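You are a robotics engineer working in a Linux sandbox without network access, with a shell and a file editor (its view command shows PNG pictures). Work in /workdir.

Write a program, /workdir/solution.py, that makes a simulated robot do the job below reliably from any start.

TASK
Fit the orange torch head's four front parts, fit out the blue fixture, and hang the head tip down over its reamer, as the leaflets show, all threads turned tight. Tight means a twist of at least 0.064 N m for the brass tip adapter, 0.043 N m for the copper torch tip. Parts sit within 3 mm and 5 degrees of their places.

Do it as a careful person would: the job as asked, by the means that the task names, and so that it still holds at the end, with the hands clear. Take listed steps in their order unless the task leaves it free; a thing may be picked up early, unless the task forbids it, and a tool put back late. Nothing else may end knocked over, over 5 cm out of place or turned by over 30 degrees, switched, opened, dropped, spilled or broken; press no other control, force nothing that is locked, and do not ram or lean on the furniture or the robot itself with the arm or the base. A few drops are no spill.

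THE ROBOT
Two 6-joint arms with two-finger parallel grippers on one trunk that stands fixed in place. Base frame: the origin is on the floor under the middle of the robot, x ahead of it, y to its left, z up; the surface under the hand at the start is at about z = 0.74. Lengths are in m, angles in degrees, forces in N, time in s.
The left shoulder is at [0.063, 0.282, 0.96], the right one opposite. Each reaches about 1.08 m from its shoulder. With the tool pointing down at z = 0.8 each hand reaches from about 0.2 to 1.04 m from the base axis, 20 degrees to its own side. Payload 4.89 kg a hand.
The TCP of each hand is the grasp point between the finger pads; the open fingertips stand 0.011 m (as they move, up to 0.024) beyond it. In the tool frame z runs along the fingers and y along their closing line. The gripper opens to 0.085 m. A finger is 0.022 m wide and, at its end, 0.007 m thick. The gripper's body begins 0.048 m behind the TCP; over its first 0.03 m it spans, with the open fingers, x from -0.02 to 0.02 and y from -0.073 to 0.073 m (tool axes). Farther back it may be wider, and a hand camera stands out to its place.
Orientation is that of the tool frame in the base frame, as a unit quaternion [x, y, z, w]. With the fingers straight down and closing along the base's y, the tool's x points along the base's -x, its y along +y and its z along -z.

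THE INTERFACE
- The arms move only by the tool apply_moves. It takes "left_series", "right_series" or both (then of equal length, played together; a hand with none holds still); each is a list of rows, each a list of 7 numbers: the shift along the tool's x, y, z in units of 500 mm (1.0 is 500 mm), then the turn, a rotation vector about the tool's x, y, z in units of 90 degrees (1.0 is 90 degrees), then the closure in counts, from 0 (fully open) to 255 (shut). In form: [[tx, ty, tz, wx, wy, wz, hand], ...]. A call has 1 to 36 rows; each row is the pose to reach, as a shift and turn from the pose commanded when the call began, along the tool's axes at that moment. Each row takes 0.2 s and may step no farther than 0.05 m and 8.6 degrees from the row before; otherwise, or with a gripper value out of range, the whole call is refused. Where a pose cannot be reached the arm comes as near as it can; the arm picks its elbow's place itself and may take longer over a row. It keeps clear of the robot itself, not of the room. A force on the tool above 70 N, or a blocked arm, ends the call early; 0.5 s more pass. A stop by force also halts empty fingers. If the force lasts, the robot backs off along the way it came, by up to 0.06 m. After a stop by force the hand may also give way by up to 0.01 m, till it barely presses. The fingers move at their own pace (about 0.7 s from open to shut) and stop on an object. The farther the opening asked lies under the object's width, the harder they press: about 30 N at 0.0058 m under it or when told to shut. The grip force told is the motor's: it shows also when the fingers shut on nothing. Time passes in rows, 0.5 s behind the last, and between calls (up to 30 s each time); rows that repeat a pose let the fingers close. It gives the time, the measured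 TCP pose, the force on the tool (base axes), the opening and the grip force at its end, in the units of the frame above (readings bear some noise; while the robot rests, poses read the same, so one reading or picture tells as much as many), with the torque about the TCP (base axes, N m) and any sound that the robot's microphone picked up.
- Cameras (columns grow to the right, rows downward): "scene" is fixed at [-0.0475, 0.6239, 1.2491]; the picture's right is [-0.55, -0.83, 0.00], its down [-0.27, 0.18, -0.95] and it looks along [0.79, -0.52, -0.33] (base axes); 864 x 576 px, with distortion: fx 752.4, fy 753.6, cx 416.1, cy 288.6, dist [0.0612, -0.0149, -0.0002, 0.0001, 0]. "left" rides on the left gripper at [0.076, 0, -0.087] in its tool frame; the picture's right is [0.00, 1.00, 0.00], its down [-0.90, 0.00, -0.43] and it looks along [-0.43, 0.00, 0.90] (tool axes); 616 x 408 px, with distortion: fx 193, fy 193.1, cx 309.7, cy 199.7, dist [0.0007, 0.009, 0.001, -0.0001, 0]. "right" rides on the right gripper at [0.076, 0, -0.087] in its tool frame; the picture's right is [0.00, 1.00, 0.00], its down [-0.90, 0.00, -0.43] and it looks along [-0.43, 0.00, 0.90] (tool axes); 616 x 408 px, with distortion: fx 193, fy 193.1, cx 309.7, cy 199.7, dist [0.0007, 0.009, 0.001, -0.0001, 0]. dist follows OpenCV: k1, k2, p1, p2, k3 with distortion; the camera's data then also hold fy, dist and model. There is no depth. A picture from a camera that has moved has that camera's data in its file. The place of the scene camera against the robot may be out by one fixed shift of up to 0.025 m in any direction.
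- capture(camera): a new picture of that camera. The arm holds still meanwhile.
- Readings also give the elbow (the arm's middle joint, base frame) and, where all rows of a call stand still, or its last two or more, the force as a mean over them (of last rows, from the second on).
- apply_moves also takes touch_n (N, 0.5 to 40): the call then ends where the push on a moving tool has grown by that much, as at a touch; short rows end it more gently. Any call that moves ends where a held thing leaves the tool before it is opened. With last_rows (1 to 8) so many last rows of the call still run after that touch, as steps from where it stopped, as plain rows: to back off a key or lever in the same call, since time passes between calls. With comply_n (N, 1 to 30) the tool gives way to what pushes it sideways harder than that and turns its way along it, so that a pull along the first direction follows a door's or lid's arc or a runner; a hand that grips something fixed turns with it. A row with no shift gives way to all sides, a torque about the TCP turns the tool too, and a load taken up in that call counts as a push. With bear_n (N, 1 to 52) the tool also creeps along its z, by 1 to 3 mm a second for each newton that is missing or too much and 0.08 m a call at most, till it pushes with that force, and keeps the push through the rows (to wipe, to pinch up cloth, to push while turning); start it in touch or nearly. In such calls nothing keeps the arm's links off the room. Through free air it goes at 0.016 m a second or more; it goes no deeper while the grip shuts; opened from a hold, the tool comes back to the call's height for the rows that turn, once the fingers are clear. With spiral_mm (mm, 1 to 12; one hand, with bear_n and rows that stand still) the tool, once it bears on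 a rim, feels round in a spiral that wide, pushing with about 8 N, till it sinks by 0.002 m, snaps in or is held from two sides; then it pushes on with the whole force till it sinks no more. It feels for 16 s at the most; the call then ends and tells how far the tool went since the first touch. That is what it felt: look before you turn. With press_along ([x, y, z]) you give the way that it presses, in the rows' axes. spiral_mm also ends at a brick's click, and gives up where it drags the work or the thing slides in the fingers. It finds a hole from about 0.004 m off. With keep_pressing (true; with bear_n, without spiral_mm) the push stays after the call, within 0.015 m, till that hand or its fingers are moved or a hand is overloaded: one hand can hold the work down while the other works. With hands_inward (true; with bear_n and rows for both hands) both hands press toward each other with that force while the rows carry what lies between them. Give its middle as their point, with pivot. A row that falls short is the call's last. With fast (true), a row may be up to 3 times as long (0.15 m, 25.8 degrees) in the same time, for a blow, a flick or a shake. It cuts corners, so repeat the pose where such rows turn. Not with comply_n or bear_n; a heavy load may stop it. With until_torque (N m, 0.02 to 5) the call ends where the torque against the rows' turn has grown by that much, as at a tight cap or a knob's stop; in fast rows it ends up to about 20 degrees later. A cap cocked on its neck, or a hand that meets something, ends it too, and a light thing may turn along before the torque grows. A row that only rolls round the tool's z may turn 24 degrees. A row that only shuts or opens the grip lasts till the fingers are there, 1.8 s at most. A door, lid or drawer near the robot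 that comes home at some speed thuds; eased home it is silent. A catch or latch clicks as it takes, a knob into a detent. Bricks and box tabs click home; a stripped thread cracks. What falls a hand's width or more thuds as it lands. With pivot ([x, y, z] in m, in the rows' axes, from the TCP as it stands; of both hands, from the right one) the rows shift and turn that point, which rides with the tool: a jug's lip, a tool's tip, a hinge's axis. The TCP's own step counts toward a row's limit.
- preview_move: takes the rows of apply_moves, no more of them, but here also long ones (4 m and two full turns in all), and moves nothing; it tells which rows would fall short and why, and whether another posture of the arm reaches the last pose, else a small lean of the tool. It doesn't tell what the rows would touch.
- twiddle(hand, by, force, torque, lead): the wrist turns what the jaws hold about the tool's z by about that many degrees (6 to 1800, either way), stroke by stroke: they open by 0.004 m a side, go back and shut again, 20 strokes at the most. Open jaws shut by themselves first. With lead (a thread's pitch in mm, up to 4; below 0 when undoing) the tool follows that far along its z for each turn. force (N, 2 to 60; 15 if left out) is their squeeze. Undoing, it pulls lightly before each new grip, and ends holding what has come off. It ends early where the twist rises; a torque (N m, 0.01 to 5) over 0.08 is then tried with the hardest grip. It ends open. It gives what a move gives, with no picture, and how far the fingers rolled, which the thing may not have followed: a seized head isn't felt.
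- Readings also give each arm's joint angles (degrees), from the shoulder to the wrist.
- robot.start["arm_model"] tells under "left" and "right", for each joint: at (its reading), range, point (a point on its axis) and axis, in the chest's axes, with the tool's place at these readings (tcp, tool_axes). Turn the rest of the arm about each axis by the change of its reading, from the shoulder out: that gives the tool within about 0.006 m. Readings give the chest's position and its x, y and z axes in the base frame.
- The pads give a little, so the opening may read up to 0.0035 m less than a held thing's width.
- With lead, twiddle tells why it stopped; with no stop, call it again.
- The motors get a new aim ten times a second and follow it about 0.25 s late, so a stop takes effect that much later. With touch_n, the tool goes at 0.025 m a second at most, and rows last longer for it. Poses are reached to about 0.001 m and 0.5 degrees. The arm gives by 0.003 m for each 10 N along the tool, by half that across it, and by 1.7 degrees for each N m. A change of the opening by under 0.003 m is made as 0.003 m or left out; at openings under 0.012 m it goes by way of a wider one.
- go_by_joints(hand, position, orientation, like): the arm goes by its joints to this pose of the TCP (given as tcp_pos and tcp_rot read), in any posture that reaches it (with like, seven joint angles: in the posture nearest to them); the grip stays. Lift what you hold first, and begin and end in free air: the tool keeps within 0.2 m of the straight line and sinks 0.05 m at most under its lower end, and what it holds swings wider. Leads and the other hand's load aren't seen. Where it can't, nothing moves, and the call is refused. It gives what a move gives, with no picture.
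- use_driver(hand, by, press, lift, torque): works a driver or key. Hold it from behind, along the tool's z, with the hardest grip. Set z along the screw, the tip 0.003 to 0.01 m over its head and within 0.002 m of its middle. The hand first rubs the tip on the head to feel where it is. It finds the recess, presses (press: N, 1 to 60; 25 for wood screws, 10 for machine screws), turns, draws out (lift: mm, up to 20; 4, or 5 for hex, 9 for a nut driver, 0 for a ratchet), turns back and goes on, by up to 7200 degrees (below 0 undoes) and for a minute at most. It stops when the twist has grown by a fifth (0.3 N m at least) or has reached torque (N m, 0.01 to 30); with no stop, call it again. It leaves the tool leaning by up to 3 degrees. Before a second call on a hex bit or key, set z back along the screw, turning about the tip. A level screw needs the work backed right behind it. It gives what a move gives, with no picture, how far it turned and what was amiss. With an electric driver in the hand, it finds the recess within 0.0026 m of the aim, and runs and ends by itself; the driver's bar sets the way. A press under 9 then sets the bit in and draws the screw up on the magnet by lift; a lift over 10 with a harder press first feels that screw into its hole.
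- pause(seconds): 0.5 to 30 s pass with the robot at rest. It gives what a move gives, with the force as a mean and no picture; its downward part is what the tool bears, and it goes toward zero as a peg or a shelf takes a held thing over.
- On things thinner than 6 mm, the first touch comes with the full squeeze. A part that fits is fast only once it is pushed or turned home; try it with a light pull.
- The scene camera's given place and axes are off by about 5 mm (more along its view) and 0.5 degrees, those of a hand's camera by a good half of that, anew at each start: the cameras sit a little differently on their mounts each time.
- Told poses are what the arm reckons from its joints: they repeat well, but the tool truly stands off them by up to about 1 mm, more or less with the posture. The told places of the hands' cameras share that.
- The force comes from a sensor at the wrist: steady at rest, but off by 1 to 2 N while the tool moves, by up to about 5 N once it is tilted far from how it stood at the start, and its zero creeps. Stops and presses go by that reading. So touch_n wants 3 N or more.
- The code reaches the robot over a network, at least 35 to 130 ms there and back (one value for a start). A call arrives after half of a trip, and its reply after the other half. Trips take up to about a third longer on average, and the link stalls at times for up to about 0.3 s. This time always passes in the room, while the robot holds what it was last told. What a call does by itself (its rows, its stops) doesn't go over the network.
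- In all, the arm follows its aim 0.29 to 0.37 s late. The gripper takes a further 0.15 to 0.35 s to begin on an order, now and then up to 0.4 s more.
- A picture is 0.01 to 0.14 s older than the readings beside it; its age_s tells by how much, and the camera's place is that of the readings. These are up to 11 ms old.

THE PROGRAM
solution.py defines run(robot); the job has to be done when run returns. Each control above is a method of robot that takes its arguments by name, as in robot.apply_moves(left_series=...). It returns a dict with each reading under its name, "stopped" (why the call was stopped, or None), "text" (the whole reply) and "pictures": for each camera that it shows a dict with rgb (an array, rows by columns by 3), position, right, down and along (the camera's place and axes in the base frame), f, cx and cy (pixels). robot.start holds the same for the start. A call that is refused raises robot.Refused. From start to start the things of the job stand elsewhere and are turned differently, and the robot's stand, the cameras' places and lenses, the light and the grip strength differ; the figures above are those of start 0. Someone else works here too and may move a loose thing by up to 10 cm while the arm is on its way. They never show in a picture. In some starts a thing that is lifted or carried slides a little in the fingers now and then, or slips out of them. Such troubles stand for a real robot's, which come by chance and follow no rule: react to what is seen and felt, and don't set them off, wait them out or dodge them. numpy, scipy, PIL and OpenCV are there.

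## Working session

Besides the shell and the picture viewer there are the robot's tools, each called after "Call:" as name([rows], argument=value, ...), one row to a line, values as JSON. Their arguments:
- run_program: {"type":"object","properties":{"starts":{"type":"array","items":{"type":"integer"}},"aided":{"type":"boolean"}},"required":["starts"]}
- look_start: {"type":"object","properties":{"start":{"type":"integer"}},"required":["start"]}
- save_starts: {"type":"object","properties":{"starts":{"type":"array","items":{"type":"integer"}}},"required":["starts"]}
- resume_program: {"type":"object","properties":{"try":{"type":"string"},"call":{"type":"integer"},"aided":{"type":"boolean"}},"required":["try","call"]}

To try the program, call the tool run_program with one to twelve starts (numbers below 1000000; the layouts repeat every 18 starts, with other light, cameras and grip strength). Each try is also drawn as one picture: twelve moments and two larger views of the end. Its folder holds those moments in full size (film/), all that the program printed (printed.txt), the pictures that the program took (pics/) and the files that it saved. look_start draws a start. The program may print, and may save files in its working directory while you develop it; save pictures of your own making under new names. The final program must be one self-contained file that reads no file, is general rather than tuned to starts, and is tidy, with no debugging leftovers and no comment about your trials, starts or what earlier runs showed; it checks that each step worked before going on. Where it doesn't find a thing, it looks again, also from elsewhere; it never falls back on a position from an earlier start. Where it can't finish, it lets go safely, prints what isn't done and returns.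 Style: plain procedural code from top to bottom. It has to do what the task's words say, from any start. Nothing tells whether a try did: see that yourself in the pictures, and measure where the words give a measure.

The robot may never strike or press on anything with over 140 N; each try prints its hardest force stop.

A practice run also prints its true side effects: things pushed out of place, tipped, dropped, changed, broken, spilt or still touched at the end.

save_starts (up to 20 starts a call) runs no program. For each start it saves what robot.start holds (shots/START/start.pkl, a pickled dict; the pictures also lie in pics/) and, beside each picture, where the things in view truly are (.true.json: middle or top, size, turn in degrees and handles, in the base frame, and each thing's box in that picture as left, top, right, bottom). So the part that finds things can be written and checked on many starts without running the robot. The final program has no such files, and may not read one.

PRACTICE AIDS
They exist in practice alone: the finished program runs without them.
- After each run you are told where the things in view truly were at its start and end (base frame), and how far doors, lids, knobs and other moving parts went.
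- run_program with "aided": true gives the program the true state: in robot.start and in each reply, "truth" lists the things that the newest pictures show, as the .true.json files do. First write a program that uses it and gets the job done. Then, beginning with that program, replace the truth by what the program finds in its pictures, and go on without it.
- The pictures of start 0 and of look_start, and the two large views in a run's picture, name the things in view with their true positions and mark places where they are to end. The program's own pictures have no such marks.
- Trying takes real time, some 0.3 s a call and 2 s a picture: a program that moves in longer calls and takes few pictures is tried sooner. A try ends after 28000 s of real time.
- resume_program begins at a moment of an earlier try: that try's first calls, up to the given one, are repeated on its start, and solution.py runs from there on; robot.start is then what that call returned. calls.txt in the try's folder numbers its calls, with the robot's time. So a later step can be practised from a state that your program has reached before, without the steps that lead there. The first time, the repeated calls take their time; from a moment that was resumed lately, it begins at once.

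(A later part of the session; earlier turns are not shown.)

```bash
cd /workdir && cat src/c_*.py src/d_*.py
```

```text
# ---------------------------------------------------------------- pictures

SCATTER = np.vstack([np.zeros(6), np.random.default_rng(0).normal(size=(2500, 6))])


def make_view(hand, picture):
    """A hand camera's picture, freed of the lens's distortion, with a mask of what the hand itself does not hide."""
    lens = np.array([[picture["f"], 0, picture["cx"]], [0, picture.get("fy", picture["f"]), picture["cy"]], [0, 0, 1]])
    rgb = np.asarray(picture["rgb"], np.float32)
    layers = cv2.undistort(np.dstack([rgb, np.ones_like(rgb[..., 0])]), lens, np.array(picture.get("dist", [0.0] * 5)))
    view = {"hand": hand, "told": told_camera(picture), "lens": lens,
            "smooth": cv2.GaussianBlur(layers[..., :3], (0, 0), 0.65),
            "free": ndimage.binary_erosion(layers[..., 3] > 0.99, iterations=4).astype(np.uint8)}
    view["free"][int(lens[1, 2] + 0.61 * lens[1, 1]):] = 0
    width = latest[hand + "_width"]
    balls = np.vstack([finger_balls(width), body_balls(width)])
    mount = arms[hand]["mount"] @ arms[hand]["correction"]
    depths = into_frame(mount, balls[:, :3])[:, 2]
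    for pixel, depth, radius in zip(project(view, balls[:, :3], mount), depths, balls[:, 3]):
        if depth > 0.03:
            cv2.circle(view["free"], np.round(pixel).astype(int).tolist(), int(lens[0, 0] * (radius + 0.002) / depth) + 1, 0, -1)
    return view


def camera_of(view):
    arm = arms[view["hand"]]
    return shifted(view["told"], arm["offset"]) @ arm["correction"]


def project(view, points, camera=None):
    """Pixels of points in the base frame; those behind the camera land far off the picture."""
    matrix = view["lens"] @ inverse(camera_of(view) if camera is None else camera)[:3]
    rays = cv2.transform(points.reshape(1, -1, 3), matrix).reshape(points.shape) if points.size else points
    return rays[..., :2] / np.maximum(rays[..., 2:], 1e-5)


def sample(image, pixels):
    """Values of an image between its pixels; zero outside it."""
    count = pixels.size // 2
    padded = np.zeros((count // 256 + 1, 256, 2), np.float32)
    padded.reshape(-1, 2)[:count] = pixels.reshape(-1, 2)
    values = cv2.remap(image, padded, None, cv2.INTER_LINEAR)
    return values.reshape(-1, *image.shape[2:])[:count].reshape(*pixels.shape[:-1], *image.shape[2:])


def blocked(eye, points, solids):
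    """Which points are hidden from the eye behind one of the solids."""
    hidden = np.zeros(len(points), bool)
    for frame, half in solids:
        start = into_frame(frame, points)
        ray = into_frame(frame, eye) - start + 1e-9
        slabs = slice(2, 3) if len(half) == 2 else slice(0, 3)
        size = half[-1:] if len(half) == 2 else half
        ends = np.sort([(-size - start[:, slabs]) / ray[:, slabs], (size - start[:, slabs]) / ray[:, slabs]], axis=0)
        enter, leave = ends[0].max(1), ends[1].min(1)
        if len(half) == 2:
            a, b = np.sum(ray[:, :2] ** 2, 1), np.sum(ray[:, :2] * start[:, :2], 1)
            root = np.sqrt(np.maximum(b * b - a * (np.sum(start[:, :2] ** 2, 1) - half[0] ** 2), 0))
            enter, leave = np.maximum(enter, (-b - root) / a), np.minimum(leave, (-b + root) / a)
        hidden |= (np.minimum(leave, 1) - np.maximum(enter, 0)) * np.linalg.norm(ray, axis=1) > 0.002
    return hidden


def edge_pixels(view, frame, edges):
    """Where a model's edges lie in the picture, and the directions square to them, to their right."""
    pixels = project(view, into_base(frame, edges[:, :3]))
    along = unit(project(view, into_base(frame, edges[:, :3] + 1e-4 * edges[:, 3:6])) - pixels)
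    return pixels, np.c_[-along[:, 1], along[:, 0]]


def contrasts_across(view, pixels, normals, reach, darker_right=False):
    """Offsets in quarter pixels across each model edge, and the picture's contrast at each."""
    offsets = np.arange(-reach - 0.5, reach + 0.51, 0.25)
    line = pixels[:, None] + normals[:, None] * offsets[:, None]
    aside = normals[:, None, ::-1] * [1, -1]
    colours = sum(sample(view["smooth"], line + k * aside) for k in (-1, 0, 1)) / 3
    steps = ndimage.gaussian_filter1d(colours[:, :-4] - colours[:, 4:], 1.2, axis=1, mode="nearest")
    return offsets[2:-2], steps[..., 0] if darker_right else np.linalg.norm(steps, axis=2) / np.sqrt(3)


def find_edges(view, pixels, normals, reach, darker_right=False):
    """The offset in pixels to the clearest edge across each model edge, and that edge's contrast."""
    offsets, contrast = contrasts_across(view, pixels, normals, reach, darker_right)
    peaks = (contrast[:, 1:-1] >= contrast[:, :-2]) & (contrast[:, 1:-1] > contrast[:, 2:])
    merit = peaks * np.sqrt(np.maximum(contrast[:, 1:-1], 0)) * np.exp(-0.5 * (offsets[1:-1] / reach) ** 2)
    rows, best = np.arange(len(pixels)), merit.argmax(1) + 1
    before, at, after = (contrast[rows, best + k] for k in (-1, 0, 1))
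    between = np.clip(0.5 * (before - after) / np.minimum(before - 2 * at + after, -1e-6), -1, 1)
    return offsets[best] + 0.25 * between, at * (merit.max(1) > 0)


def in_the_open(view, pixels):
    return sample(view["free"], pixels) > 0


def slopes(function, count):
    """A function's value at zero and its derivatives there."""
    value = function(np.zeros(count))
    return value, np.stack([(function(step) - value) / 1e-5 for step in 1e-5 * np.eye(count)], -1)


def fit_fixture(hand, views, frame, reaches, cover=(), calibrate=True):
    """Fit the fixture's pose, and with it the camera's true seat on the hand; returns the pose and the share of edges met."""
    leeway = np.array([0.02, 0.02, 1e-5, 1e-5, 1e-5, 0.1] + ([0.003] * 3 + [0.007] * 3 if calibrate else [1e-6] * 6))
    first, share = frame, 0.0
    for reach in reaches:
        drift = np.r_[difference(first, frame), difference(np.eye(4), arms[hand]["correction"]) * calibrate]
        normal, right = np.diag(leeway ** -2.0), -drift / leeway ** 2
        met = []
        for view in views:
            camera = camera_of(view)
            pixels, normals = edge_pixels(view, frame, FIXTURE_EDGES)
            seen = in_the_open(view, pixels) & ~blocked(camera[:3, 3], into_base(frame, FIXTURE_EDGES[:, :3]),
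                                                        [box_solid(frame, *BLOCK), *cover])
            if seen.sum() < 10:
                continue
            points, normals = FIXTURE_EDGES[seen, :3], normals[seen]
            offsets, contrast = find_edges(view, pixels[seen], normals, reach, darker_right=True)
            _, slope = slopes(lambda change: np.sum(normals * project(
                view, into_base(nudged(frame, change[:6]), points), nudged(camera, change[6:])), 1), 12)
            weights = (contrast > 5) / (1 + (offsets / (0.2 * reach)) ** 2)
            normal += slope.T @ (slope * weights[:, None])
            right += slope.T @ (offsets * weights)
            met.extend((contrast > 5) & (abs(offsets) < 0.8))
        change = np.linalg.solve(normal, right)
        frame = nudged(frame, change[:6])
        arms[hand]["correction"] = nudged(arms[hand]["correction"], change[6:])
        share = np.mean(met) if met else 0.0
    return frame, share


def visible_outline(view, kind, frame, cover):
    """The part's edges that this view shows."""
    eye = camera_of(view)[:3, 3]
    edges = outline(kind, into_frame(frame, eye))
    points = into_base(frame, edges[:, :3])
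    return edges[in_the_open(view, project(view, points)) & ~blocked(eye, points, cover)]


def votes_for(view, pixels, normals, offsets):
    """How much edge the picture shows for each row of offsets across the model's edges."""
    reach = min(np.ceil(np.percentile(abs(offsets[:200]), 99)) + 1, 30)
    _, contrast = contrasts_across(view, pixels, normals, reach)
    crest = (contrast / (ndimage.maximum_filter1d(contrast, 13, axis=1) + 0.1)) ** 3 * contrast / (contrast + 5)
    columns = np.clip(np.round(4 * (offsets + reach)), 0, contrast.shape[1] - 1).astype(int)
    return crest[np.arange(len(pixels)), columns].sum(1)


def fit_part(views, kind, frame, leeway, cover=(), pivot=None):
    """Move a part's model onto its edges in the views.

    Leeway tells how far it may be off along (m) and about (rad) the pivot's axes, by default those
    of the base at the part's middle. Returns the pose and the share of edges met.
    """
    if pivot is None:
        pivot = pose(middle_of(kind, frame))
    seat, change, share = inverse(pivot) @ frame, np.zeros(6), 0.0
    stiffness = np.maximum(leeway, 1e-6) ** -2.0
    for scatter, reach in ((1, 0), (0.3, 0), (0, 2), (0, 1.5), (0, 1.5)):
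        guesses = scatter * SCATTER * leeway
        votes = -0.5 * (change + guesses) ** 2 @ stiffness
        normal, right, met = np.diag(stiffness), -stiffness * change, []
        probes = [nudged(pivot, change + step) @ seat for step in 1e-5 * np.eye(6)]
        for view in views:
            edges = visible_outline(view, kind, frame, cover)
            if len(edges) < 6:
                continue
            pixels, normals = edge_pixels(view, frame, edges)
            moved = project(view, np.array([into_base(probe, edges[:, :3]) for probe in probes]))
            slope = np.sum((moved - pixels) * normals, 2).T / 1e-5
            if scatter:
                votes += votes_for(view, pixels, normals, guesses @ slope.T)
                continue
            offsets, contrast = find_edges(view, pixels, normals, reach)
            weights = contrast ** 2 / (contrast ** 2 + 64) / (1 + (offsets / (0.3 * reach)) ** 2)
            normal += slope.T @ (slope * weights[:, None])
            right += slope.T @ (offsets * weights)
            met.extend(contrast ** 2 / (contrast ** 2 + 9) / (1 + (offsets / 0.7) ** 4))
        change = change + (guesses[votes.argmax()] if scatter else np.linalg.solve(normal, right))
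        frame = nudged(pivot, change) @ seat
        share = np.mean(met) if met else 0.0
    return frame, share


# ---------------------------------------------------------------- clearance

TRUNK = (pose([0, 0, 0.6]), np.array([0.11, 0.6]))
ROOMY = 0.03


def fingertip(width):
    """How far the fingertips stand beyond the TCP at this opening."""
    return np.sqrt(0.0575 ** 2 - (0.037 - (WIDEST - width) / 2) ** 2) - 0.033


def chain(start, end, radius, count):
    """A row of balls, each as x, y, z and radius."""
    return np.c_[np.linspace(start, end, count), np.full(count, radius)]


@functools.cache
def finger_balls(width):
    inner, tip = width / 2, fingertip(width)
    rows = []
    for x in (-0.009, 0, 0.009):
        rows.append(chain([x, inner + 0.002, tip - 0.002], [x, inner + 0.002, tip - 0.036], 0.002, 7))
        rows.append(chain([x, inner + 0.0055, tip - 0.002], [x, inner + 0.012, tip - 0.036], 0.002, 7))
    one = np.vstack(rows)
    return np.vstack([one, one * [1, -1, 1, 1]])


@functools.cache
def body_balls(width):
    inner, tip = width / 2, fingertip(width)
    rows = []
    for x in (-0.008, 0.008):
        rows.append(chain([x, inner + 0.012, tip - 0.042], [x, inner + 0.025, tip - 0.052], 0.007, 3))
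        rows.append(chain([x, inner + 0.025, tip - 0.052], [x, 0.058, -0.085], 0.008, 6))
        rows.append(chain([1.5 * x, inner + 0.009, tip - 0.046], [1.5 * x, 0.013, -0.077], 0.008, 6))
    one = np.vstack(rows)
    return np.vstack([one, one * [1, -1, 1, 1],
                      chain([0, -0.02, -0.085], [0, 0.02, -0.085], 0.026, 3),
                      chain([0, 0, -0.105], [0, 0, -0.26], 0.044, 8),
                      chain([0.082, 0, -0.1], [0.082, 0, -0.1], 0.032, 1),
                      chain([0.045, 0, -0.13], [0.065, 0, -0.12], 0.022, 2)])


def arm_balls(hand, joints):
    arm = arms[hand]
    points, across = arm["points"], arm["axes"][1]
    frames = link_frames(hand, joints)
    wrist = arm["tool"][:3, 3] - arm["tool_length"] * arm["tool"][:3, 2]
    inner_elbow = points[2] + across * (across @ (points[1] - points[2]))
    links = [(1, points[1], inner_elbow, 0.062, 8), (2, inner_elbow, points[2], 0.065, 3),
             (2, points[2], points[3], 0.048, 12),
             (2, points[3] + 0.02 * unit(points[3] - points[4]), points[4], 0.047, 6),
             (3, points[4] + 0.02 * unit(points[4] - wrist), wrist, 0.047, 5)]
    return np.vstack([chain(into_base(frames[k], a), into_base(frames[k], b), radius, count)
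                      for k, a, b, radius, count in links])


def placed(frame, balls):
    return np.c_[into_base(frame, balls[:, :3]), balls[:, 3]]


def lowest(frame, balls):
    return np.min(into_base(frame, balls[:, :3])[:, 2] - balls[:, 3])


def distance_to(solid, points):
    """Signed distance to a box (three half sizes) or a cylinder (radius and half length)."""
    frame, half = solid
    x, y, z = np.abs(frame[:3, :3].T @ (points - frame[:3, 3]).T)
    over = np.array([np.sqrt(x * x + y * y), z] if len(half) == 2 else [x, y, z]) - half[:, None]
    return np.linalg.norm(np.maximum(over, 0), axis=0) + np.minimum(over.max(0), 0)


def gaps(balls, solids):
    """The distance from the balls to each solid, as far as it is less than roomy."""
    middle = balls[:, :3].mean(0)
    reach = np.max(np.linalg.norm(balls[:, :3] - middle, axis=1) + balls[:, 3]) + ROOMY
    return np.array([min(ROOMY, np.min(distance_to(solid, balls[:, :3]) - balls[:, 3]))
                     if math.dist(solid[0][:3, 3], middle) - math.hypot(*solid[1]) < reach else ROOMY for solid in solids])


@functools.cache
def hand_balls(*widths):
    return np.vstack([balls(width) for width in widths for balls in (finger_balls, body_balls)])


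def travelling_balls(load):
    """The hand with its load or, if empty, at any opening."""
    if load is None:
        return hand_balls(0, WIDEST / 2, WIDEST)
    return np.vstack([hand_balls(load["width"]), placed(load["grip"], hull_of(load["kind"]))])


def parking_pose(hand):
    return pose([0.4, 0.52 if hand == "left" else -0.52, TABLE + 0.38], FINGERS_DOWN)


def parked_solids(hand):
    """One box round an arm that waits in its parking pose."""
    tool = parking_pose(hand)
    balls = np.vstack([placed(tool, hand_balls(WIDEST)), arm_balls(hand, joints_for(hand, tool))])
    frame = pose(axes=turn(UP, angle_about(UP, EX, tool[:3, 3] - arms[hand]["points"][0])))
    low, high = (pick(into_frame(frame, balls[:, :3]) + side * balls[:, 3:], 0) for pick, side in ((np.min, -1), (np.max, 1)))
    return [(frame @ pose((low + high) / 2), (high - low) / 2 + 0.01)]


def gaps_at(hand, tool, balls, solids):
    """The clearances of the arm and of balls that ride on the tool; below zero if the pose is out of reach."""
    joints = joints_for(hand, tool)
    solids = solids + arms[other(hand)]["parked"]
    if joints is None:
        return np.full(len(solids) + 1, -1.0)
    arm, balls = arm_balls(hand, joints) + [0, 0, 0, 0.008], placed(tool, balls)
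    return np.r_[np.minimum(gaps(balls, solids), gaps(arm[-16:], solids)), gaps(np.vstack([arm[-16:], balls[::5]]), [TRUNK])]


def obstacles(*without):
    """All that stands in the way, but for the given parts."""
    return world["furniture"] + part_solids(*without)


def part_solids(*without):
    return [solid for part in world["parts"] if part["frame"] is not None and not any(part is one for one in without)
            for solid in solids_of(part["kind"], part["frame"])]


# ---------------------------------------------------------------- moving

def note(reply):
    latest.update(reply)
    world["clicked"] = world["clicked"] or "snap" in reply["text"] or "click" in reply["text"]
    return reply


def closure_for(width):
    return float(np.clip(255 * (1 - width / WIDEST), 0, 255))


def follow(robot, hand, way, width=None, **options):
    """Take the tool through the poses of a way; returns the last reply."""
    if width is not None:
        arms[hand]["closure"] = closure_for(width)
    for first in range(0, len(way), 36):
        start = tool_pose(hand)
        changes = [difference(start, tool) for tool in way[first:first + 36]]
        rows = [[*map(float, change[:3] / 0.5), *map(float, change[3:] / (np.pi / 2)), arms[hand]["closure"]]
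                for change in changes]
        reply = note(robot.apply_moves(**{hand + "_series": rows}, **options))
        if reply["stopped"]:
            break
        if "out of reach" in reply["text"] and math.dist(tool_pose(hand)[:3, 3], nudged(start, changes[-1])[:3, 3]) > 0.004:
            raise Trouble("the %s arm could not get there" % hand)
    return reply


def swing(hand, start, end):
    """Poses from start to end with all joints turning evenly, or None if either is out of reach."""
    first, last = joints_for(hand, start), joints_for(hand, end)
    if first is None or last is None:
        return None
    count = len(straight(start, end))
    while True:
        way = [pose_at(hand, first + (last - first) * k / count) for k in range(1, count)] + [end]
        if all(len(straight(a, b, 0.045, 7.8)) == 1 for a, b in zip([start] + way, way)):
            return way
        count += 1 + count // 6


def drawn_in(hand, tool, distance):
    """A pose that is far out, brought nearer to the shoulder."""
    outward = (tool[:3, 3] - arms[hand]["points"][1]) * [1, 1, 0]
    return shifted(tool, -unit(outward) * distance * (np.linalg.norm(outward) > 0.5))


def find_way(hand, start, end, solids, load):
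    """A clear way between two poses: up, across above the loose things, and down."""
    balls = travelling_balls(load)
    ends = [(tool, gaps_at(hand, tool, balls, solids).min()) for tool in (start, end)]
    least = min(0.004, ends[0][1] - 0.001, ends[1][1] - 0.001)
    far = np.linalg.norm((end - start)[:2, 3]) > 0.03
    best, best_cost = None, np.inf
    for back in (0.0, 0.08, 0.16):
        for clearance in (0.0, 0.07, 0.135, 0.19, 0.25, 0.3, 0.36, 0.44)[2 * far:]:
            rise, fall = (shifted(drawn_in(hand, tool, back), UP * max(0, TABLE + clearance - lowest(tool, balls)))
                          for tool in (start, end))
            across = swing(hand, rise, fall)
            if across is None:
                continue
            way = straight(start, rise) + across + straight(fall, end)
            cost = plain = 0.01 * len(way)
            for tool in way:
                clear = gaps_at(hand, tool, balls, solids).min()
                wanted = min(ROOMY, *(there + 0.2 * np.linalg.norm(difference(tool, near) * [1, 1, 1, 0.1, 0.1, 0.1])
                                     for near, there in ends))
                cost += np.inf if clear < least else max(0, wanted - clear) / max(clear, 0.002)
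                if cost >= best_cost:
                    break
            if cost < plain + 0.2:
                return way
            if cost < best_cost:
                best, best_cost = way, cost
    return best


def pass_along(robot, hand, way, width=None, **options):
    """Follow a way on which the hand should meet nothing."""
    if way is None:
        raise Trouble("there is no clear way for the %s hand" % hand)
    if follow(robot, hand, way, width, **options)["stopped"]:
        raise Trouble(latest["stopped"])


def way_to(hand, goal):
    return find_way(hand, tool_pose(hand), goal, obstacles(), arms[hand]["load"])


def park(robot, hand):
    if np.linalg.norm(difference(tool_pose(hand), parking_pose(hand))) > 0.05:
        pass_along(robot, hand, way_to(hand, parking_pose(hand)))


def travel(robot, hand, goal, width=None):
    park(robot, other(hand))
    pass_along(robot, hand, way_to(hand, goal), width)


def shift_by(robot, hand, shift, step=0.02):
    pass_along(robot, hand, straight(tool_pose(hand), shifted(tool_pose(hand), shift), step))


def set_opening(robot, hand, width):
    follow(robot, hand, [tool_pose(hand)], width)
```

```bash
cd /workdir && cat src/e_*.py src/f_*.py
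```

```text
# ---------------------------------------------------------------- finding things

WORKPLACE = (-245, 300, -720, 420)
SURE = 0.45
GONE = 0.13
PASSABLE = {"tip": 0.17, "adapter": 0.2, "reamer": 0.24}


def level_grid(xs, ys, z):
    return np.stack([*np.meshgrid(xs, ys, indexing="ij"), np.full((len(xs), len(ys)), z)], -1)


def guess_fixture(views):
    """Where a plate with its block covers the most blue; returns that pose and the share of blue there."""
    step = 0.005
    xs, ys = np.arange(0.1, 1.2, step), np.arange(-0.9, 0.9, step)
    maps = []
    for *_, top in (PLATE, BLOCK):
        blue, seen = 0.2, 0.4
        for view in views:
            red, green, bluish = np.moveaxis(view["smooth"], -1, 0)
            pixels = project(view, level_grid(xs, ys, TABLE + top * MM))
            free = in_the_open(view, pixels)
            blue = blue + free * sample(((bluish > 1.8 * red + 25) & (bluish > 1.4 * green)).astype(np.float32), pixels)
            seen = seen + free
        maps.append((blue / seen).astype(np.float32))
    around = level_grid(np.arange(-72, 73) * step, np.arange(-72, 73) * step, 0)
    best, best_share = None, 0.0
    for yaw in np.arange(-90, 90, 2.0):
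        x, y, _ = np.moveaxis(around @ turn(UP, yaw) / MM, -1, 0)
        masks = [((x > x0) & (x < x1) & (y > y0) & (y < y1)).astype(np.float32) for x0, x1, y0, y1, _ in (PLATE, BLOCK)]
        shares = sum(cv2.filter2D(blue, -1, mask) for blue, mask in zip(maps, masks)) / np.sum(masks)
        i, j = np.unravel_index(shares.argmax(), shares.shape)
        if shares[i, j] > best_share:
            best, best_share = pose([xs[i], ys[j], TABLE], turn(UP, yaw)), shares[i, j]
    return best, best_share


def find_fixture(views):
    """The fixture's pose, or None if the views do not show it well."""
    guess, _ = guess_fixture(views)
    about = guess @ pose([0, (PLATE[2] + PLATE[3]) * MM, 0], turn(UP, 180))
    (_, chance), (frame, share) = sorted((fit_fixture(HANDS[0], views, start, (8, 8, 6, 5, 4, 3, 2, 2), calibrate=False)
                                          for start in (guess, about)), key=lambda fit: fit[1])
    return frame if share > max(0.24, 1.4 * chance) else None


def add_clues(view):
    """Give a view maps of its edges' directions and of the parts' colours; the first of those colours marks the edges."""
    if "edges" in view:
        return
    free = view["free"] > 0
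    down, across = np.gradient(cv2.GaussianBlur(view["smooth"], (0, 0), 0.6), axis=(0, 1))
    power = (across ** 2 + down ** 2).mean(2)
    view["edges"] = np.dstack([(across ** 2 - down ** 2).mean(2), (2 * across * down).mean(2)]) / (power[..., None] + 16)
    tints = -np.diff(np.log(view["smooth"] + 10), axis=2)
    tints -= arms[view["hand"]].setdefault("cast", np.median(tints[free], 0))
    hue = np.degrees(np.arctan2(tints[..., 1], tints[..., 0]))
    vivid = np.clip(np.linalg.norm(tints, axis=2) / 0.14 - 0.9, 0, 1)
    light = view["smooth"].max(2)
    dark = np.clip(3.6 - 5 * light / np.percentile(light[free], 60), 0, 1) * (1 - 0.7 * vivid)
    shades = [dark] + [vivid * np.clip(2.2 - abs(hue - own) / 10, 0, 1) for own in HUES.values()]
    view["colours"] = np.uint8(255 * np.dstack([power > 14, *shades]))


@functools.cache
def cage(*half):
    """Points round a solid of these half sizes."""
    ring = circle((0, 0, 0), half[0] / MM + 1, 16) if len(half) == 2 else polygon(oblong((0, 0, 0), half[0] / MM, half[1] / MM), 30)
    return np.vstack([ring[:, :3] + side * half[-1] * UP for side in (-1, 0, 1)])


def unexplained(view, solids):
    """A copy of the view in which the pixels that these solids account for are left out."""
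    add_clues(view)
    free, camera = view["free"].copy(), camera_of(view)
    for frame, half in solids:
        points = into_base(frame, cage(*half))
        points = points[into_frame(camera, points)[:, 2] > 0.01]
        if len(points):
            cv2.fillConvexPoly(free, cv2.convexHull(np.round(project(view, points, camera)).astype(np.int32)), 0)
    return dict(view, free=free, distances={})


def distances_to(view, colour):
    """A map of the distance, in quarter pixels, to the nearest pixel of a colour."""
    if colour not in view["distances"]:
        marked = (view["colours"][..., colour_number(colour)] > 127) * view["free"]
        view["distances"][colour] = cv2.convertScaleAbs(np.minimum(cv2.distanceTransform(1 - marked, cv2.DIST_L2, 3), 63), alpha=4)
    return view["distances"][colour]


def edge_match(view, frame, edges, shifts):
    """For each shift of a model: the sum of the picture's edges along the model's own, and how many are in sight."""
    across, down = edge_pixels(view, frame, edges)[1].T
    pixels = project(view, np.float32(into_base(frame, edges[:, :3])) + np.float32(shifts[:, None]))
    clues, seen = sample(view["edges"], pixels), in_the_open(view, pixels)
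    return np.array([(seen * clues[..., 0]) @ (across ** 2 - down ** 2) + (seen * clues[..., 1]) @ (2 * across * down), seen.sum(1)])


def best_leaflet(views, frames, shifts):
    found = []
    for frame in frames:
        total, seen = sum(edge_match(view, frame, LEAFLET_EDGES, shifts) for view in views)
        scores = total / (seen + 20)
        found.append((scores.max(), shifted(frame, shifts[scores.argmax()])))
    return max(found, key=lambda one: one[0])


def find_leaflets(views):
    """The poses of the two leaflets' stands behind the fixture."""
    views = [unexplained(view, fixture_solids(world["fixture"])) for view in views]
    blurred = [dict(view, edges=cv2.GaussianBlur(view["edges"], (0, 0), 1.5)) for view in views]
    wide = level_grid(np.arange(-0.14, 0.15, 0.008), np.arange(-0.05, 0.05, 0.01), 0).reshape(-1, 3)
    near = level_grid(np.arange(-0.008, 0.009, 0.002), np.arange(-0.008, 0.009, 0.002), 0).reshape(-1, 3)
    found = []
    for y in np.arange(-0.8, 0.6, 0.1):
        _, frame = best_leaflet(blurred, [world["fixture"] @ pose([0.22, y, 0], turn(UP, yaw)) for yaw in range(-36, 37, 3)], wide)
        found.append(best_leaflet(views, [frame @ pose(axes=turn(UP, yaw)) for yaw in np.arange(-2, 2.1, 0.5)], near))
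    found.sort(key=lambda one: -one[0])
    first = found[0][1]
    return [first, next(frame for _, frame in found if np.linalg.norm(frame[:3, 3] - first[:3, 3]) > 0.38)]


def likeness(views, kind, frame, shifts=np.zeros((1, 3))):
    """For each shift of a part's pose, how well the views show its outline and its colours there, up to 1."""
    edge, seen, colour, coloured = np.zeros(len(shifts)), 12.0, 0.3, 0.3
    skin, numbers = skin_of(kind)
    for view in views:
        add_clues(view)
        eye = into_frame(frame, camera_of(view)[:3, 3])
        edges = outline(kind, eye)
        total, count = edge_match(view, frame, edges[::1 + (len(shifts) > 1) * len(edges) // 70], shifts)
        edge, seen = edge + total, seen + count
        if numbers.any():
            shown = np.flatnonzero(unshaded(kind, skin, eye) & (numbers > 0))
            shown = shown[::1 + len(shown) // 16]
            pixels = project(view, into_base(frame, skin[shown] * [0.7, 0.7, 1]) + shifts[:, None])
            tints, free = sample(view["colours"], pixels)[:, np.arange(len(shown)), numbers[shown]], in_the_open(view, pixels)
            colour, coloured = colour + (tints / 255 * free).sum(1), coloured + free.sum(1)
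    return edge / seen * (0.2 + 0.8 * np.minimum(colour / coloured / 0.7, 1))


def views_of(views, kind, frame, count):
    """The views that show most of the part from nearest."""
    points = into_base(frame, skin_of(kind)[0][::3])
    merits = [np.mean(in_the_open(view, project(view, points))) ** 2 / np.linalg.norm(camera_of(view)[:3, 3] - points.mean(0))
              for view in views]
    return [views[k] for k in np.argsort(merits)[::-1][:count] if merits[k] > 0.3]


def plausible(views, kind, height, points):
    """Which points look, in most views, as if the part's axis passed through them at this height of the part."""
    _, _, radius, _, colour, _ = next(section for section in SECTIONS[kind] if section[1] > height)
    agree, seen = np.zeros((2, len(points)))
    for view in views if len(points) else ():
        pixels = project(view, points)
        local = into_frame(camera_of(view), points)
        weights = in_the_open(view, pixels) / np.sum(local ** 2, 1) ** 2
        apart = sample(distances_to(view, colour), pixels) / 4 * local[:, 2] / view["lens"][0, 0]
        agree += weights * (apart < radius * MM * (0.5 if colour_number(colour) else 1))
        seen += weights
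    return agree > 0.55 * seen + 10


def attitudes(kind, fallen):
    """The ways that a part can rest on a level surface, as frames with the part's first mark over the origin."""
    period = {"spatter cup": 180}.get(kind, 1)
    if fallen:
        yaws = np.arange(0, 360, np.clip(0.6 / length_of(kind), 4, 15))
        turns = [turn(UP, yaw) @ turn(EX, tilt) @ turn(UP, spin)
                 for yaw in yaws for tilt in LYING_TILTS.get(kind, [90]) for spin in range(0, period, 90)]
        turns += [turn(UP, spin) @ turn(EX, 180) for spin in range(0, period, 6) if kind not in ("head", "torch", "tip", "adapter", "diffuser")]
    else:
        turns = [turn(UP, spin) for spin in range(0, period, 6)]
    return [pose([*-axes[:2, 2] * MARKS[kind][0] * MM, -np.min(rims_of(kind)[:, :3] @ axes[2])], axes) for axes in turns]


def search(views, kind, spots, fallen, solids):
    """The likeliest poses of a part that rests on one of the spots, clear of the solids."""
    first, *others = MARKS[kind]
    found, hopeful, nearest = [], {}, {}
    for frame in attitudes(kind, fallen):
        level = round(into_base(frame, first * MM * UP)[2], 3)
        if level not in hopeful:
            hopeful[level] = spots[plausible(views, kind, first, spots + level * UP)]
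        left = hopeful[level]
        for height in others:
            left = left[plausible(views, kind, height, left + into_base(frame, height * MM * UP))]
        for solid in solids if len(left) else ():
            left = left[distance_to(solid, left + middle_of(kind, frame)) > 0.002]
        tiles = np.floor(left[:, :2] / 0.05) @ [1000, 1]
        for tile in np.unique(tiles):
            group = left[tiles == tile]
            there = shifted(frame, group.mean(0))
            if tile not in nearest:
                nearest[tile] = views_of(views, kind, there, 3)
            scores = likeness(nearest[tile], kind, there, group - group.mean(0))
            found.append((scores.max(), shifted(frame, group[scores.argmax()])))
    return [frame for _, frame in sorted(found, key=lambda one: -one[0])]


def resting_fit(views, kind, frame, slack=0.002):
    """Fit a part that keeps resting as it does; returns its pose and its likeness."""
    near = views_of(views, kind, frame, 4)
    swivel = 0.25 if tilt_of(frame) < 20 and kind in THREADS else min(0.2, 2 * slack / length_of(kind))
    frame, _ = fit_part(near, kind, frame, [slack, slack, 0.0004, 0, 0, swivel])
    return frame, likeness(near, kind, frame)[0]


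def spots_in(area):
    """A fine grid on the table and on the fixture's level faces; the area is given in the fixture's frame."""
    spots = level_grid(np.arange(max(area[0], WORKPLACE[0]), area[1], 2.5), np.arange(area[2], area[3], 2.5), 0.0).reshape(-1, 3)
    x, y, _ = spots.T
    for x0, x1, y0, y1, top in (PLATE, BLOCK, TRAY):
        spots[(x > x0) & (x < x1) & (y > y0) & (y < y1), 2] = top
    return into_base(world["fixture"], spots * MM)


def area_round(point, reach):
    x, y, _ = into_frame(world["fixture"], point) / MM
    return x - reach, x + reach, y - reach, y + reach


def sightings(views, part, area, thorough=False):
    """The likeliest poses of a part in an area, well apart from each other, each with its likeness."""
    kind, spots = part["kind"], spots_in(area)
    others, fixture = world["leaflets"] + part_solids(part), fixture_solids(world["fixture"])
    views = [unexplained(view, others) for view in views]
    found = []
    if kind in SOCKETS:
        found.append(resting_fit(views, kind, world["fixture"] @ pose(np.array(SOCKETS[kind]) * MM), 0.0007))
    views = [unexplained(view, fixture[3:] if thorough else fixture) for view in views]
    for fallen in (False, True):
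        if max([0] + [score for _, score in found]) < SURE:
            found += [resting_fit(views, kind, frame) for frame in search(views, kind, spots, fallen, others + fixture)[:6 + 8 * thorough]]
    distinct = []
    for frame, score in sorted(found, key=lambda one: -one[1] - 0.03 * (tilt_of(one[0]) < 20)):
        if all(math.dist(middle_of(kind, frame), middle_of(kind, kept)) > 0.025 for kept, _ in distinct):
            distinct.append((frame, score))
    return distinct


def tip_turned_right(views, frame):
    """A lying tip's pose, end for end if the width of the copper along it fits better that way."""
    heights, across = np.arange(-5, 34.1, 0.25), np.arange(-8, 8.1, 0.25)
    knots = np.array([(z, radius * (1 + 0.015 * flats)) for z0, z1, r0, r1, _, flats in SECTIONS["tip"]
                      for z, radius in ((z0, r0), (z1, r1))])
    profile = np.float32(ndimage.gaussian_filter1d(np.interp(heights[10:-10], *knots.T, 0, 0), 3))
    votes = np.zeros(2)
    for view in views:
        sideways = unit(np.cross(frame[:3, 2], camera_of(view)[:3, 3] - frame[:3, 3]))
        points = frame[:3, 3] + (heights[:, None, None] * frame[:3, 2] + across[:, None] * sideways) * MM
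        widths = np.float32((np.log(sample(view["smooth"], project(view, points)) + 10) @ [1, 0, -1]).sum(1))
        votes += [1 / (1.003 - cv2.matchTemplate(widths, model, cv2.TM_CCOEFF_NORMED).max()) for model in (profile, profile[::-1])]
    return frame if votes[0] > votes[1] else frame @ pose(UP * length_of("tip"), turn(EY, 180))


def head_spun_right(views, frame):
    """The head's pose, spun so that the corners of its foot lie under the bright screws of its red ring."""
    angles = np.radians(np.arange(0, 360, 0.5))
    spokes = np.c_[np.cos(angles), np.sin(angles), 0 * angles]
    points = (27.5 * spokes + np.arange(21, 25.1, 0.5)[:, None, None] * UP) * MM
    total = 0
    for view in views:
        pixels = project(view, into_base(frame, points))
        red, green, _ = np.moveaxis(sample(view["smooth"], pixels) + 5, -1, 0)
        facing = np.sum(spokes * unit(into_frame(frame, camera_of(view)[:3, 3]) - points), -1)
        total += np.sum(np.clip(3 * green / red - 1.5, 0, 1) * np.clip(facing - 0.45, 0, 1) * in_the_open(view, pixels) * np.exp(6j * angles))
    return spun(frame, np.degrees(np.angle(total)) / 6)


# ---------------------------------------------------------------- looking round

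STATIONS = [(-120, -300), (-120, -550), (130, -550), (130, -300), (-120, 30), (-120, 270), (130, 270), (130, 30)]
EASIEST_FIRST = ["head", "spatter cup", "flask", "rest", "nozzle", "reserve", "spray cup", "reamer", "diffuser", "adapter", "tip"]


def look(robot, hand):
    return make_view(hand, robot.capture(camera=hand)["pictures"][hand])


def viewpoint(hand, spot, distance, yaw, pitch):
    """A free pose, as near to the wanted one as may be, from which the hand's camera sees the spot."""
    changes = [(farther, swerve, lean) for farther in (0, 0.03, 0.06, 0.1, 0.15, 0.2, 0.3)
               for swerve in (0, 25, -25, 50, -50) for lean in (0, 15, -15, 30, -30, 45)]
    solids = obstacles()
    for farther, swerve, lean in sorted(changes, key=lambda c: c[0] / 0.03 + abs(c[1]) / 25 + abs(c[2]) / 15):
        away = distance + farther
        tool = pose(spot, tool_axes(yaw + swerve, pitch + lean)) @ pose([0.18 * away, 0, -away] - arms[hand]["mount"][:3, 3])
        if gaps_at(hand, tool, travelling_balls(None), solids).min() > 0.02:
            return tool
    return None


def look_at(robot, spot, distance, yaw=0, pitch=0, hand=None):
    """Go and take a picture of a spot; the list is empty if the hand cannot get there."""
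    hand = hand or HANDS[int(spot[1] < -0.05)]
    tool = viewpoint(hand, spot, distance, yaw, pitch)
    if tool is None or way_to(hand, tool) is None:
        return []
    travel(robot, hand, tool, 0.014)
    return [look(robot, hand)]


def look_round(robot, spot, distance, pitch=10):
    return [view for yaw in (-100, 0, 100) for view in look_at(robot, spot, distance, yaw, pitch)]


def look_over(robot, places, distance, yaw=0, pitch=0):
    """Pictures of places on the table, given in mm in the fixture's frame."""
    return [view for place in places
            for view in look_at(robot, into_base(world["fixture"], np.r_[place, 0] * MM), distance, yaw, pitch)]


def table_solid(top):
    return world["fixture"] @ pose([0.1, 0, top - 0.2]), np.array([0.36, 1.0, 0.2])


def locate_fixture(robot):
    """Find the fixture and the leaflets from high above; returns the pictures taken."""
    world["fixture"] = pose([0.5, 0, TABLE])
    world["furniture"] = [table_solid(0.27)]
    views = [make_view(hand, robot.start["pictures"][hand]) for hand in HANDS]
    for hand in HANDS:
        shift_by(robot, hand, UP * max(0, parking_pose(hand)[2, 3] - tool_pose(hand)[2, 3]), 0.04)
    frame = find_fixture(views)
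    for place in ((100, 50), (100, -200), (-50, 250), (300, 0)):
        if frame is None:
            views += look_over(robot, [place], 0.42)
            frame = find_fixture(views)
    if frame is None:
        raise Trouble("the blue fixture is nowhere to be seen")
    world["fixture"] = frame
    world["furniture"] = [table_solid(0.27)]
    views += look_over(robot, [(50, 200), (50, -50), (50, -300), (50, -520)], 0.42, pitch=10)
    world["leaflets"] = [solid for frame in find_leaflets(views) for solid in leaflet_solids(frame)]
    return views


def calibrate(robot, hand):
    """Learn from the fixture how the hand's camera truly sits; returns the fixture's pose as this hand has it, and the pictures."""
    spot = into_base(world["fixture"], [0, -0.12 if hand == "left" else -0.17, 0.02])
    views = []
    for stations in (((100, -10), (0, 10), (-100, -10)), ((-50, -20), (50, -20), (140, 0))):
        views += [view for yaw, pitch in stations for view in look_at(robot, spot, 0.25, yaw, pitch, hand)]
        arms[hand]["correction"] = np.eye(4)
        frame, share = fit_fixture(hand, views, world["fixture"], (8, 8, 6, 5, 4, 3, 2, 1.5, 1.5, 1.5))
        if share > 0.5:
            break
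    return frame, views


def survey(robot):
    """Find the fixture, the leaflets and all parts that are in sight."""
    views = locate_fixture(robot)
    bare = [unexplained(view, world["leaflets"]) for view in views]
    tall = [world["fixture"] @ pose(UP * PLATE[4] * MM)] + search(bare, "head", spots_in(WORKPLACE)[::3], False, [])[:1]
    world["furniture"] = [table_solid(0.125)] + world["leaflets"] + [solid for frame in tall for solid in solids_of("head", frame)]
    views += look_over(robot, STATIONS[:4], 0.26)
    right_frame, right_views = calibrate(robot, "right")
    world["fixture"], left_views = calibrate(robot, "left")
    middle = np.array(STUD) * MM
    arms["right"]["offset"] = into_base(world["fixture"], middle) - into_base(right_frame, middle)
    views += right_views + left_views + look_over(robot, STATIONS[4:], 0.26)
    world["furniture"] = [table_solid(0)] + world["leaflets"] + fixture_solids(world["fixture"])
    doubtful = []
    for part in sorted(world["parts"], key=lambda part: EASIEST_FIRST.index(part["kind"])):
        found = sightings(views, part, WORKPLACE)
        if found and found[0][1] > 0.12:
            part["frame"] = found[0][0]
        if not (found and found[0][1] > SURE and tilt_of(found[0][0]) < 20):
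            doubtful.append((part, found))
    for part, found in doubtful:
        inspect(robot, part, found)


def inspect(robot, part, found):
    """Look closely at the places where a part may be, till it is there; tells whether it was."""
    kind = part["kind"]
    for frame in [frame for frame, score in found[:3] if score > 0.08]:
        part["frame"] = frame
        views = look_round(robot, middle_of(kind, frame), 0.13 + 0.5 * length_of(kind))
        for frame, score in sightings(views, part, area_round(middle_of(kind, frame), 35), thorough=True)[:1]:
            if score > PASSABLE.get(kind, 0.3):
                part["frame"] = tip_turned_right(views, frame) if kind == "tip" and tilt_of(frame) > 45 else frame
                return True
    part["frame"] = None
    return False


def check_neighbours(view, part):
    """Forget the places of loose parts that a picture ought to show but does not."""
    eye = camera_of(view)[:3, 3]
    for one in world["parts"]:
        if one is not part and one["frame"] is not None and not one["seated"]:
            points = into_base(one["frame"], skin_of(one["kind"])[0])
            if math.dist(points.mean(0), eye) < 0.3 and blocked(eye, points, obstacles(one)).mean() < 0.3:
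                rest = unexplained(view, part_solids(one))
                if in_the_open(rest, project(rest, points)).mean() > 0.9 and resting_fit([rest], one["kind"], one["frame"])[1] < GONE:
                    lose(one, points.mean(0))



def found_in(robot, part, views, area, thorough):
    """Search fresh views for a part; tells whether it was there."""
    for view in views:
        check_neighbours(view, part)
    return inspect(robot, part, sightings(views, part, area, thorough))


def find_again(robot, part):
    """Search for a part round where it last was, then all over the table, twice."""
    if part["last"] is not None:
        spot = np.r_[part["last"][:2], TABLE]
        if found_in(robot, part, look_round(robot, spot, 0.25, 0), area_round(spot, 140), True):
            return
    for yaw in (0, 90):
        views = look_over(robot, STATIONS, 0.26, yaw) + look_over(robot, [(0, 130), (0, -130), (0, -400)], 0.26, -90)
        if found_in(robot, part, views, WORKPLACE, yaw > 0):
            return
    raise Lost("the %s is nowhere to be seen" % part["kind"])
```

```bash
cd /workdir && cat src/g_*.py
```

```text
# ---------------------------------------------------------------- choosing grasps

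# Where the pads take a part from above: its width there and the heights on its axis, the better one first (mm).
GRIPS = {"head": (52, 76, 90), "torch": (52, 76, 90), "adapter": (12, 18, 28), "diffuser": (20, 13, 21), "tip": (10, 18.5, 24),
         "nozzle": (27, 36, 48), "reserve": (27, 36, 48), "reamer": (13.5, 32.5, 35.5), "rest": (52, 103, 111),
         "spray cup": (34, 20, 24.5), "flask": (38, 55, 63), "spatter cup": (50, 26, 33)}
# The same from the side, and for a part that stands on its head.
SIDE_GRIPS = {"head": (52, 76, 69, 88, 47, 97), "torch": (52, 78, 86, 70, 94, 47), "adapter": (12, 16, 25, 7, 34, -2),
              "diffuser": (20, 11, 18, 4, 25, -3), "tip": (10, 15, 20.5, 9.5, 26, 4), "nozzle": (27, 36, 46, 24, 54, 12),
              "reserve": (27, 36, 46, 24, 54, 12), "reamer": (24.5, 19, 23.5, 14.5, 28, 10), "rest": (52, 100, 110, 92, 119, 12),
              "spray cup": (34, 22, 26, 18, 30), "flask": (38, 42, 56, 26, 66, 10), "spatter cup": (50, 26, 33, 19, 40, 12)}
HEADSTAND_GRIPS = {**SIDE_GRIPS, "spray cup": (22, 1.5, 0), "spatter cup": (50, 8, 15, 1), "rest": (52, 12, 100, 92)}
# How far the tool may lean from a part's axis when it takes the part to its seat, and when it sets it down on the table.
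SEATING_LEANS = {"head": (45, 55, 38), "torch": (-90, -75, -105, -60)}
STANDING_LEANS = (0, -20, 20, -30, 30, -45, 45, -60, 60, -75, -90)
LAYING_LEANS = (-90, 90, -60, 60, -120, 120, -135, 135, -150, 150, -40, 40, 180)
SLANTS = (0, 18, -18, 32, -32)
# After how many degrees of spin a part's shape repeats.
PERIODS = {"head": 60, "spatter cup": 180}
# How much wider than the part the fingers may open, and the drawback of each choice.
ROOMS = {0.007: 2.8, 0.012: 1.0, 0.02: 0.0}
HOVER = 0.03
LIFT = 0.035
LEEWAY = 0.012


def grasp_on(kind, frame, tool, width, to_stand):
    """A grasp, given in the part's frame, moved so that the fingers keep off the ground; returns it in the base frame."""
    fingers = finger_balls(width)
    tool = frame @ shifted(tool, UP * to_stand * max(0, 0.0035 - lowest(tool, fingers)))
    upward = np.cross(tool[:3, 1], frame[:3, 2]) if lying(frame) else UP
    return shifted(tool, upward * max(0, lowest(frame, hull_of(kind)) + 0.002 - lowest(tool, fingers)) / upward[2])


def grasps_across(kind, frame, leans, to_stand, slanted=False):
    """All grasps across a part with these leans from its axis, each as its drawback, the tool's pose and the width.

    Slanted ones come from aside and use the very fingertips, for a part that lies against something.
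    """
    for lean in leans:
        size, *heights = (HEADSTAND_GRIPS if tilt_of(frame) > 150 else SIDE_GRIPS if lean else GRIPS)[kind]
        asides = [0] if lean or kind in THREADS else [0, 0.006, -0.006]
        if lying(frame):
            spins = np.degrees(np.arctan2(frame[2, 1], frame[2, 0])) + 180 * (lean > 0) + np.array(SLANTS if slanted else [0])
        else:
            spins = range(0, 360, 90 if kind == "spatter cup" else 15)
        for spin, (rank, height), aside in itertools.product(spins, enumerate(heights), asides):
            width = (size - 2 * CUP_STRETCH * round(np.sin(np.radians(spin)) ** 2) * (kind == "spatter cup")) * MM
            beyond = 0.0035 if slanted else max(0.008, width / 4)
            tool = pose(UP * height * MM, tool_axes(spin, lean)) @ pose([aside, 0, beyond - fingertip(width)])
            tool = grasp_on(kind, frame, tool, width, to_stand)
            if tool[2, 2] < 0.3 and gaps(placed(tool, body_balls(width)), solids_of(kind, frame)).min() > -0.002:
                yield lean ** 2 / 1500 + 1.5 * ((rank + 1) // 2) ** 2 + 3 * bool(aside), tool, width


def grasps_endwise(kind, frame):
    """All grasps on the two ends of a lying part."""
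    yaw = angle_about(UP, EY, frame[:3, 2] * [1, 1, 0])
    fingers = finger_balls(length_of(kind))
    for about, aside in itertools.product((0, 180), (0, 0.008, -0.008)):
        tool = pose(middle_of(kind, frame), tool_axes(yaw + about)) @ pose(EX * aside)
        yield 3 * bool(aside), shifted(tool, UP * (lowest(frame, hull_of(kind)) + 0.002 - lowest(tool, fingers))), length_of(kind)


def backed(tool, distance):
    return tool @ pose(-UP * distance)


def standoff(kind, grip):
    """How far the tool has to draw back along its fingers to be well clear of a part."""
    return max(0.05, 0.05 - into_base(grip, UP * length_of(kind))[2] if grip[2, 2] < -0.85 else 0.03 + GRIPS[kind][0] * MM)


def awkwardness(hand, part, frame, grip, widths, way_up):
    """How cramped and how far out it is for the hand at a grasp, behind it and above it; infinite if it cannot be there."""
    tool, way_back, solids = frame @ inverse(grip), standoff(part["kind"], grip), obstacles(part)
    least = ROOMY
    for there in (tool, backed(tool, way_back), shifted(tool, UP * way_up), backed(tool, way_back / 2), shifted(tool, UP * way_up / 3)):
        least = np.minimum(least, gaps_at(hand, there, hand_balls(*widths), solids))
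        if least.min() < 0.001:
            return np.inf
    joints = joints_for(hand, tool)
    stretch = math.dist(backed(tool, arms[hand]["tool_length"])[:3, 3], arms[hand]["points"][1])
    return (np.sum(np.maximum(0.012 / least - 1, 0)) + 8 * max(0, stretch - 0.65) + abs(joints[5]) / 180
            + abs(abs(joints[4]) - 90) / 90)


def best_goal(part, grasp, frames, way_up):
    """Which of these poses of a held part suits the hand best; None if none will do."""
    widths = grasp["width"], grasp["width"] + LEEWAY
    costs = [awkwardness(grasp["hand"], part, frame, grasp["grip"], widths, way_up) for frame in frames]
    return frames[int(np.argmin(costs))] if min(costs, default=np.inf) < np.inf else None


def seat_of(part):
    return world["fixture"] @ pose(part["seat"], turn(EX, 180 * (part["kind"] == "torch")))


def hover_over(goal, part, grip, at_seat):
    """The tool's pose from which a held part is lowered to its goal."""
    return shifted(goal, UP * (HOVER + at_seat * part["depth"])) @ inverse(grip)


def seat_goal(part, grasp):
    """The pose in which a held part is best put on its seat."""
    frames = [spun(seat_of(part), spin) for spin in range(0, 360, PERIODS.get(part["kind"], 15))]
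    return best_goal(part, grasp, frames, part["depth"] + HOVER)


def free_spots(part):
    """The most open places on the table that both hands reach well."""
    spots = into_base(world["fixture"], level_grid(np.arange(-190, 200, 15), np.arange(-600, 350, 15), 0).reshape(-1, 3) * MM)
    room = np.min([distance_to(solid, spots + UP * height) for solid in obstacles(part)[1:] for height in (0.01, 0.06)], 0)
    merits = np.minimum(room, 0.09) - 0.12 * np.linalg.norm(spots[:, :2] - [0.55, 0], axis=1) - (room < 0.04)
    chosen = []
    for _ in range(5):
        chosen.append(spots[merits.argmax()])
        merits[np.linalg.norm(spots - chosen[-1], axis=1) < 0.08] = -np.inf
    return chosen


def table_frames(kind, grip, pitch, spot):
    """The poses of a held part that rests on a spot of the table while the tool leans by pitch."""
    frames = [pose(axes=tool_axes(yaw, pitch) @ grip[:3, :3]) for yaw in range(0, 360, 20)]
    return [shifted(frame, spot - np.r_[middle_of(kind, frame)[:2], lowest(frame, hull_of(kind))]) for frame in frames]


def table_goal(part, grasp, standing, spots):
    """Where to set a held part down: upright, or else lying with its top toward the robot; None if there is no such place."""
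    kind, grip = part["kind"], grasp["grip"]
    lean = np.degrees(np.arctan2(-grip[0, 2], -grip[2, 2]))
    pitch = lean if standing else lean - np.sign(lean) * LYING_TILTS.get(kind, [90])[0]
    if abs(grip[1, 2]) > 0.5 or abs(lean) > 170:
        pitch = 0
    for spot in spots:
        frames = [frame for frame in table_frames(kind, grip, pitch, spot) if (not lying(frame) or frame[0, 2] < -0.3)
                  and gaps(placed(frame, hull_of(kind)), obstacles(part)[1:]).min() > 0.015]
        goal = best_goal(part, grasp, frames, 0.04)
        if goal is not None:
            return goal
    return None


def best_first(part, candidates):
    """The possible ones among some grasps, for either hand, from the best to the worst."""
    kind, frame = part["kind"], part["frame"]
    rated = []
    waiting = [(drawback + angle_between(tool[:3, 2], -UP) ** 2 / 1500 + 0.3 * (hand == "right"), hand, inverse(tool) @ frame, width)
               for drawback, tool, width in candidates for hand in HANDS]
    for drawback, hand, grip, width in sorted(waiting, key=lambda one: one[0]):
        while rated and rated[0]["cost"] < drawback + 0.7:
            yield rated.pop(0)
        costs = {}
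        for room, penalty in ROOMS.items():
            if np.inf not in costs:
                costs[awkwardness(hand, part, frame, grip, (width, min(width + room, WIDEST)), LIFT) + penalty] = room
        if min(costs) < np.inf:
            rated.append({"cost": drawback + min(costs), "kind": kind, "hand": hand, "grip": grip, "width": width, "room": costs[min(costs)]})
            rated.sort(key=lambda grasp: grasp["cost"])
    yield from rated


def choose_grasp(part, for_seat):
    """How to take a part: so that it can go to its seat if possible, else so that it can be stood up, or at least laid, elsewhere."""
    kind, frame, spots = part["kind"], part["frame"], free_spots(part)
    choices = [("seat", grasps_across(kind, frame, SEATING_LEANS.get(kind, (0,)) if for_seat else (), True)),
               ("stand", grasps_across(kind, frame, STANDING_LEANS, True)), ("lay", grasps_across(kind, frame, LAYING_LEANS, False))]
    if lying(frame) and length_of(kind) < WIDEST - LEEWAY:
        choices.append(("lay", grasps_endwise(kind, frame)))
    if lying(frame) and kind != "spatter cup":
        choices.append(("lay", grasps_across(kind, frame, LAYING_LEANS, False, slanted=True)))
    for purpose, candidates in choices:
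        hopeless = []
        for grasp in best_first(part, candidates):
            hand, grip = grasp["hand"], grasp["grip"]
            if any(hand == one["hand"] and np.allclose(grip[:, 2:], one["grip"][:, 2:], atol=1e-4) for one in hopeless):
                continue
            goal = seat_goal(part, grasp) if purpose == "seat" else table_goal(part, grasp, purpose == "stand", spots)
            if goal is None:
                hopeless += [grasp] * (kind not in PERIODS)
            elif find_way(hand, shifted(frame, UP * LIFT) @ inverse(grip), hover_over(goal, part, grip, purpose == "seat"),
                          obstacles(part), grasp):
                return dict(grasp, purpose=purpose)
    return None
```

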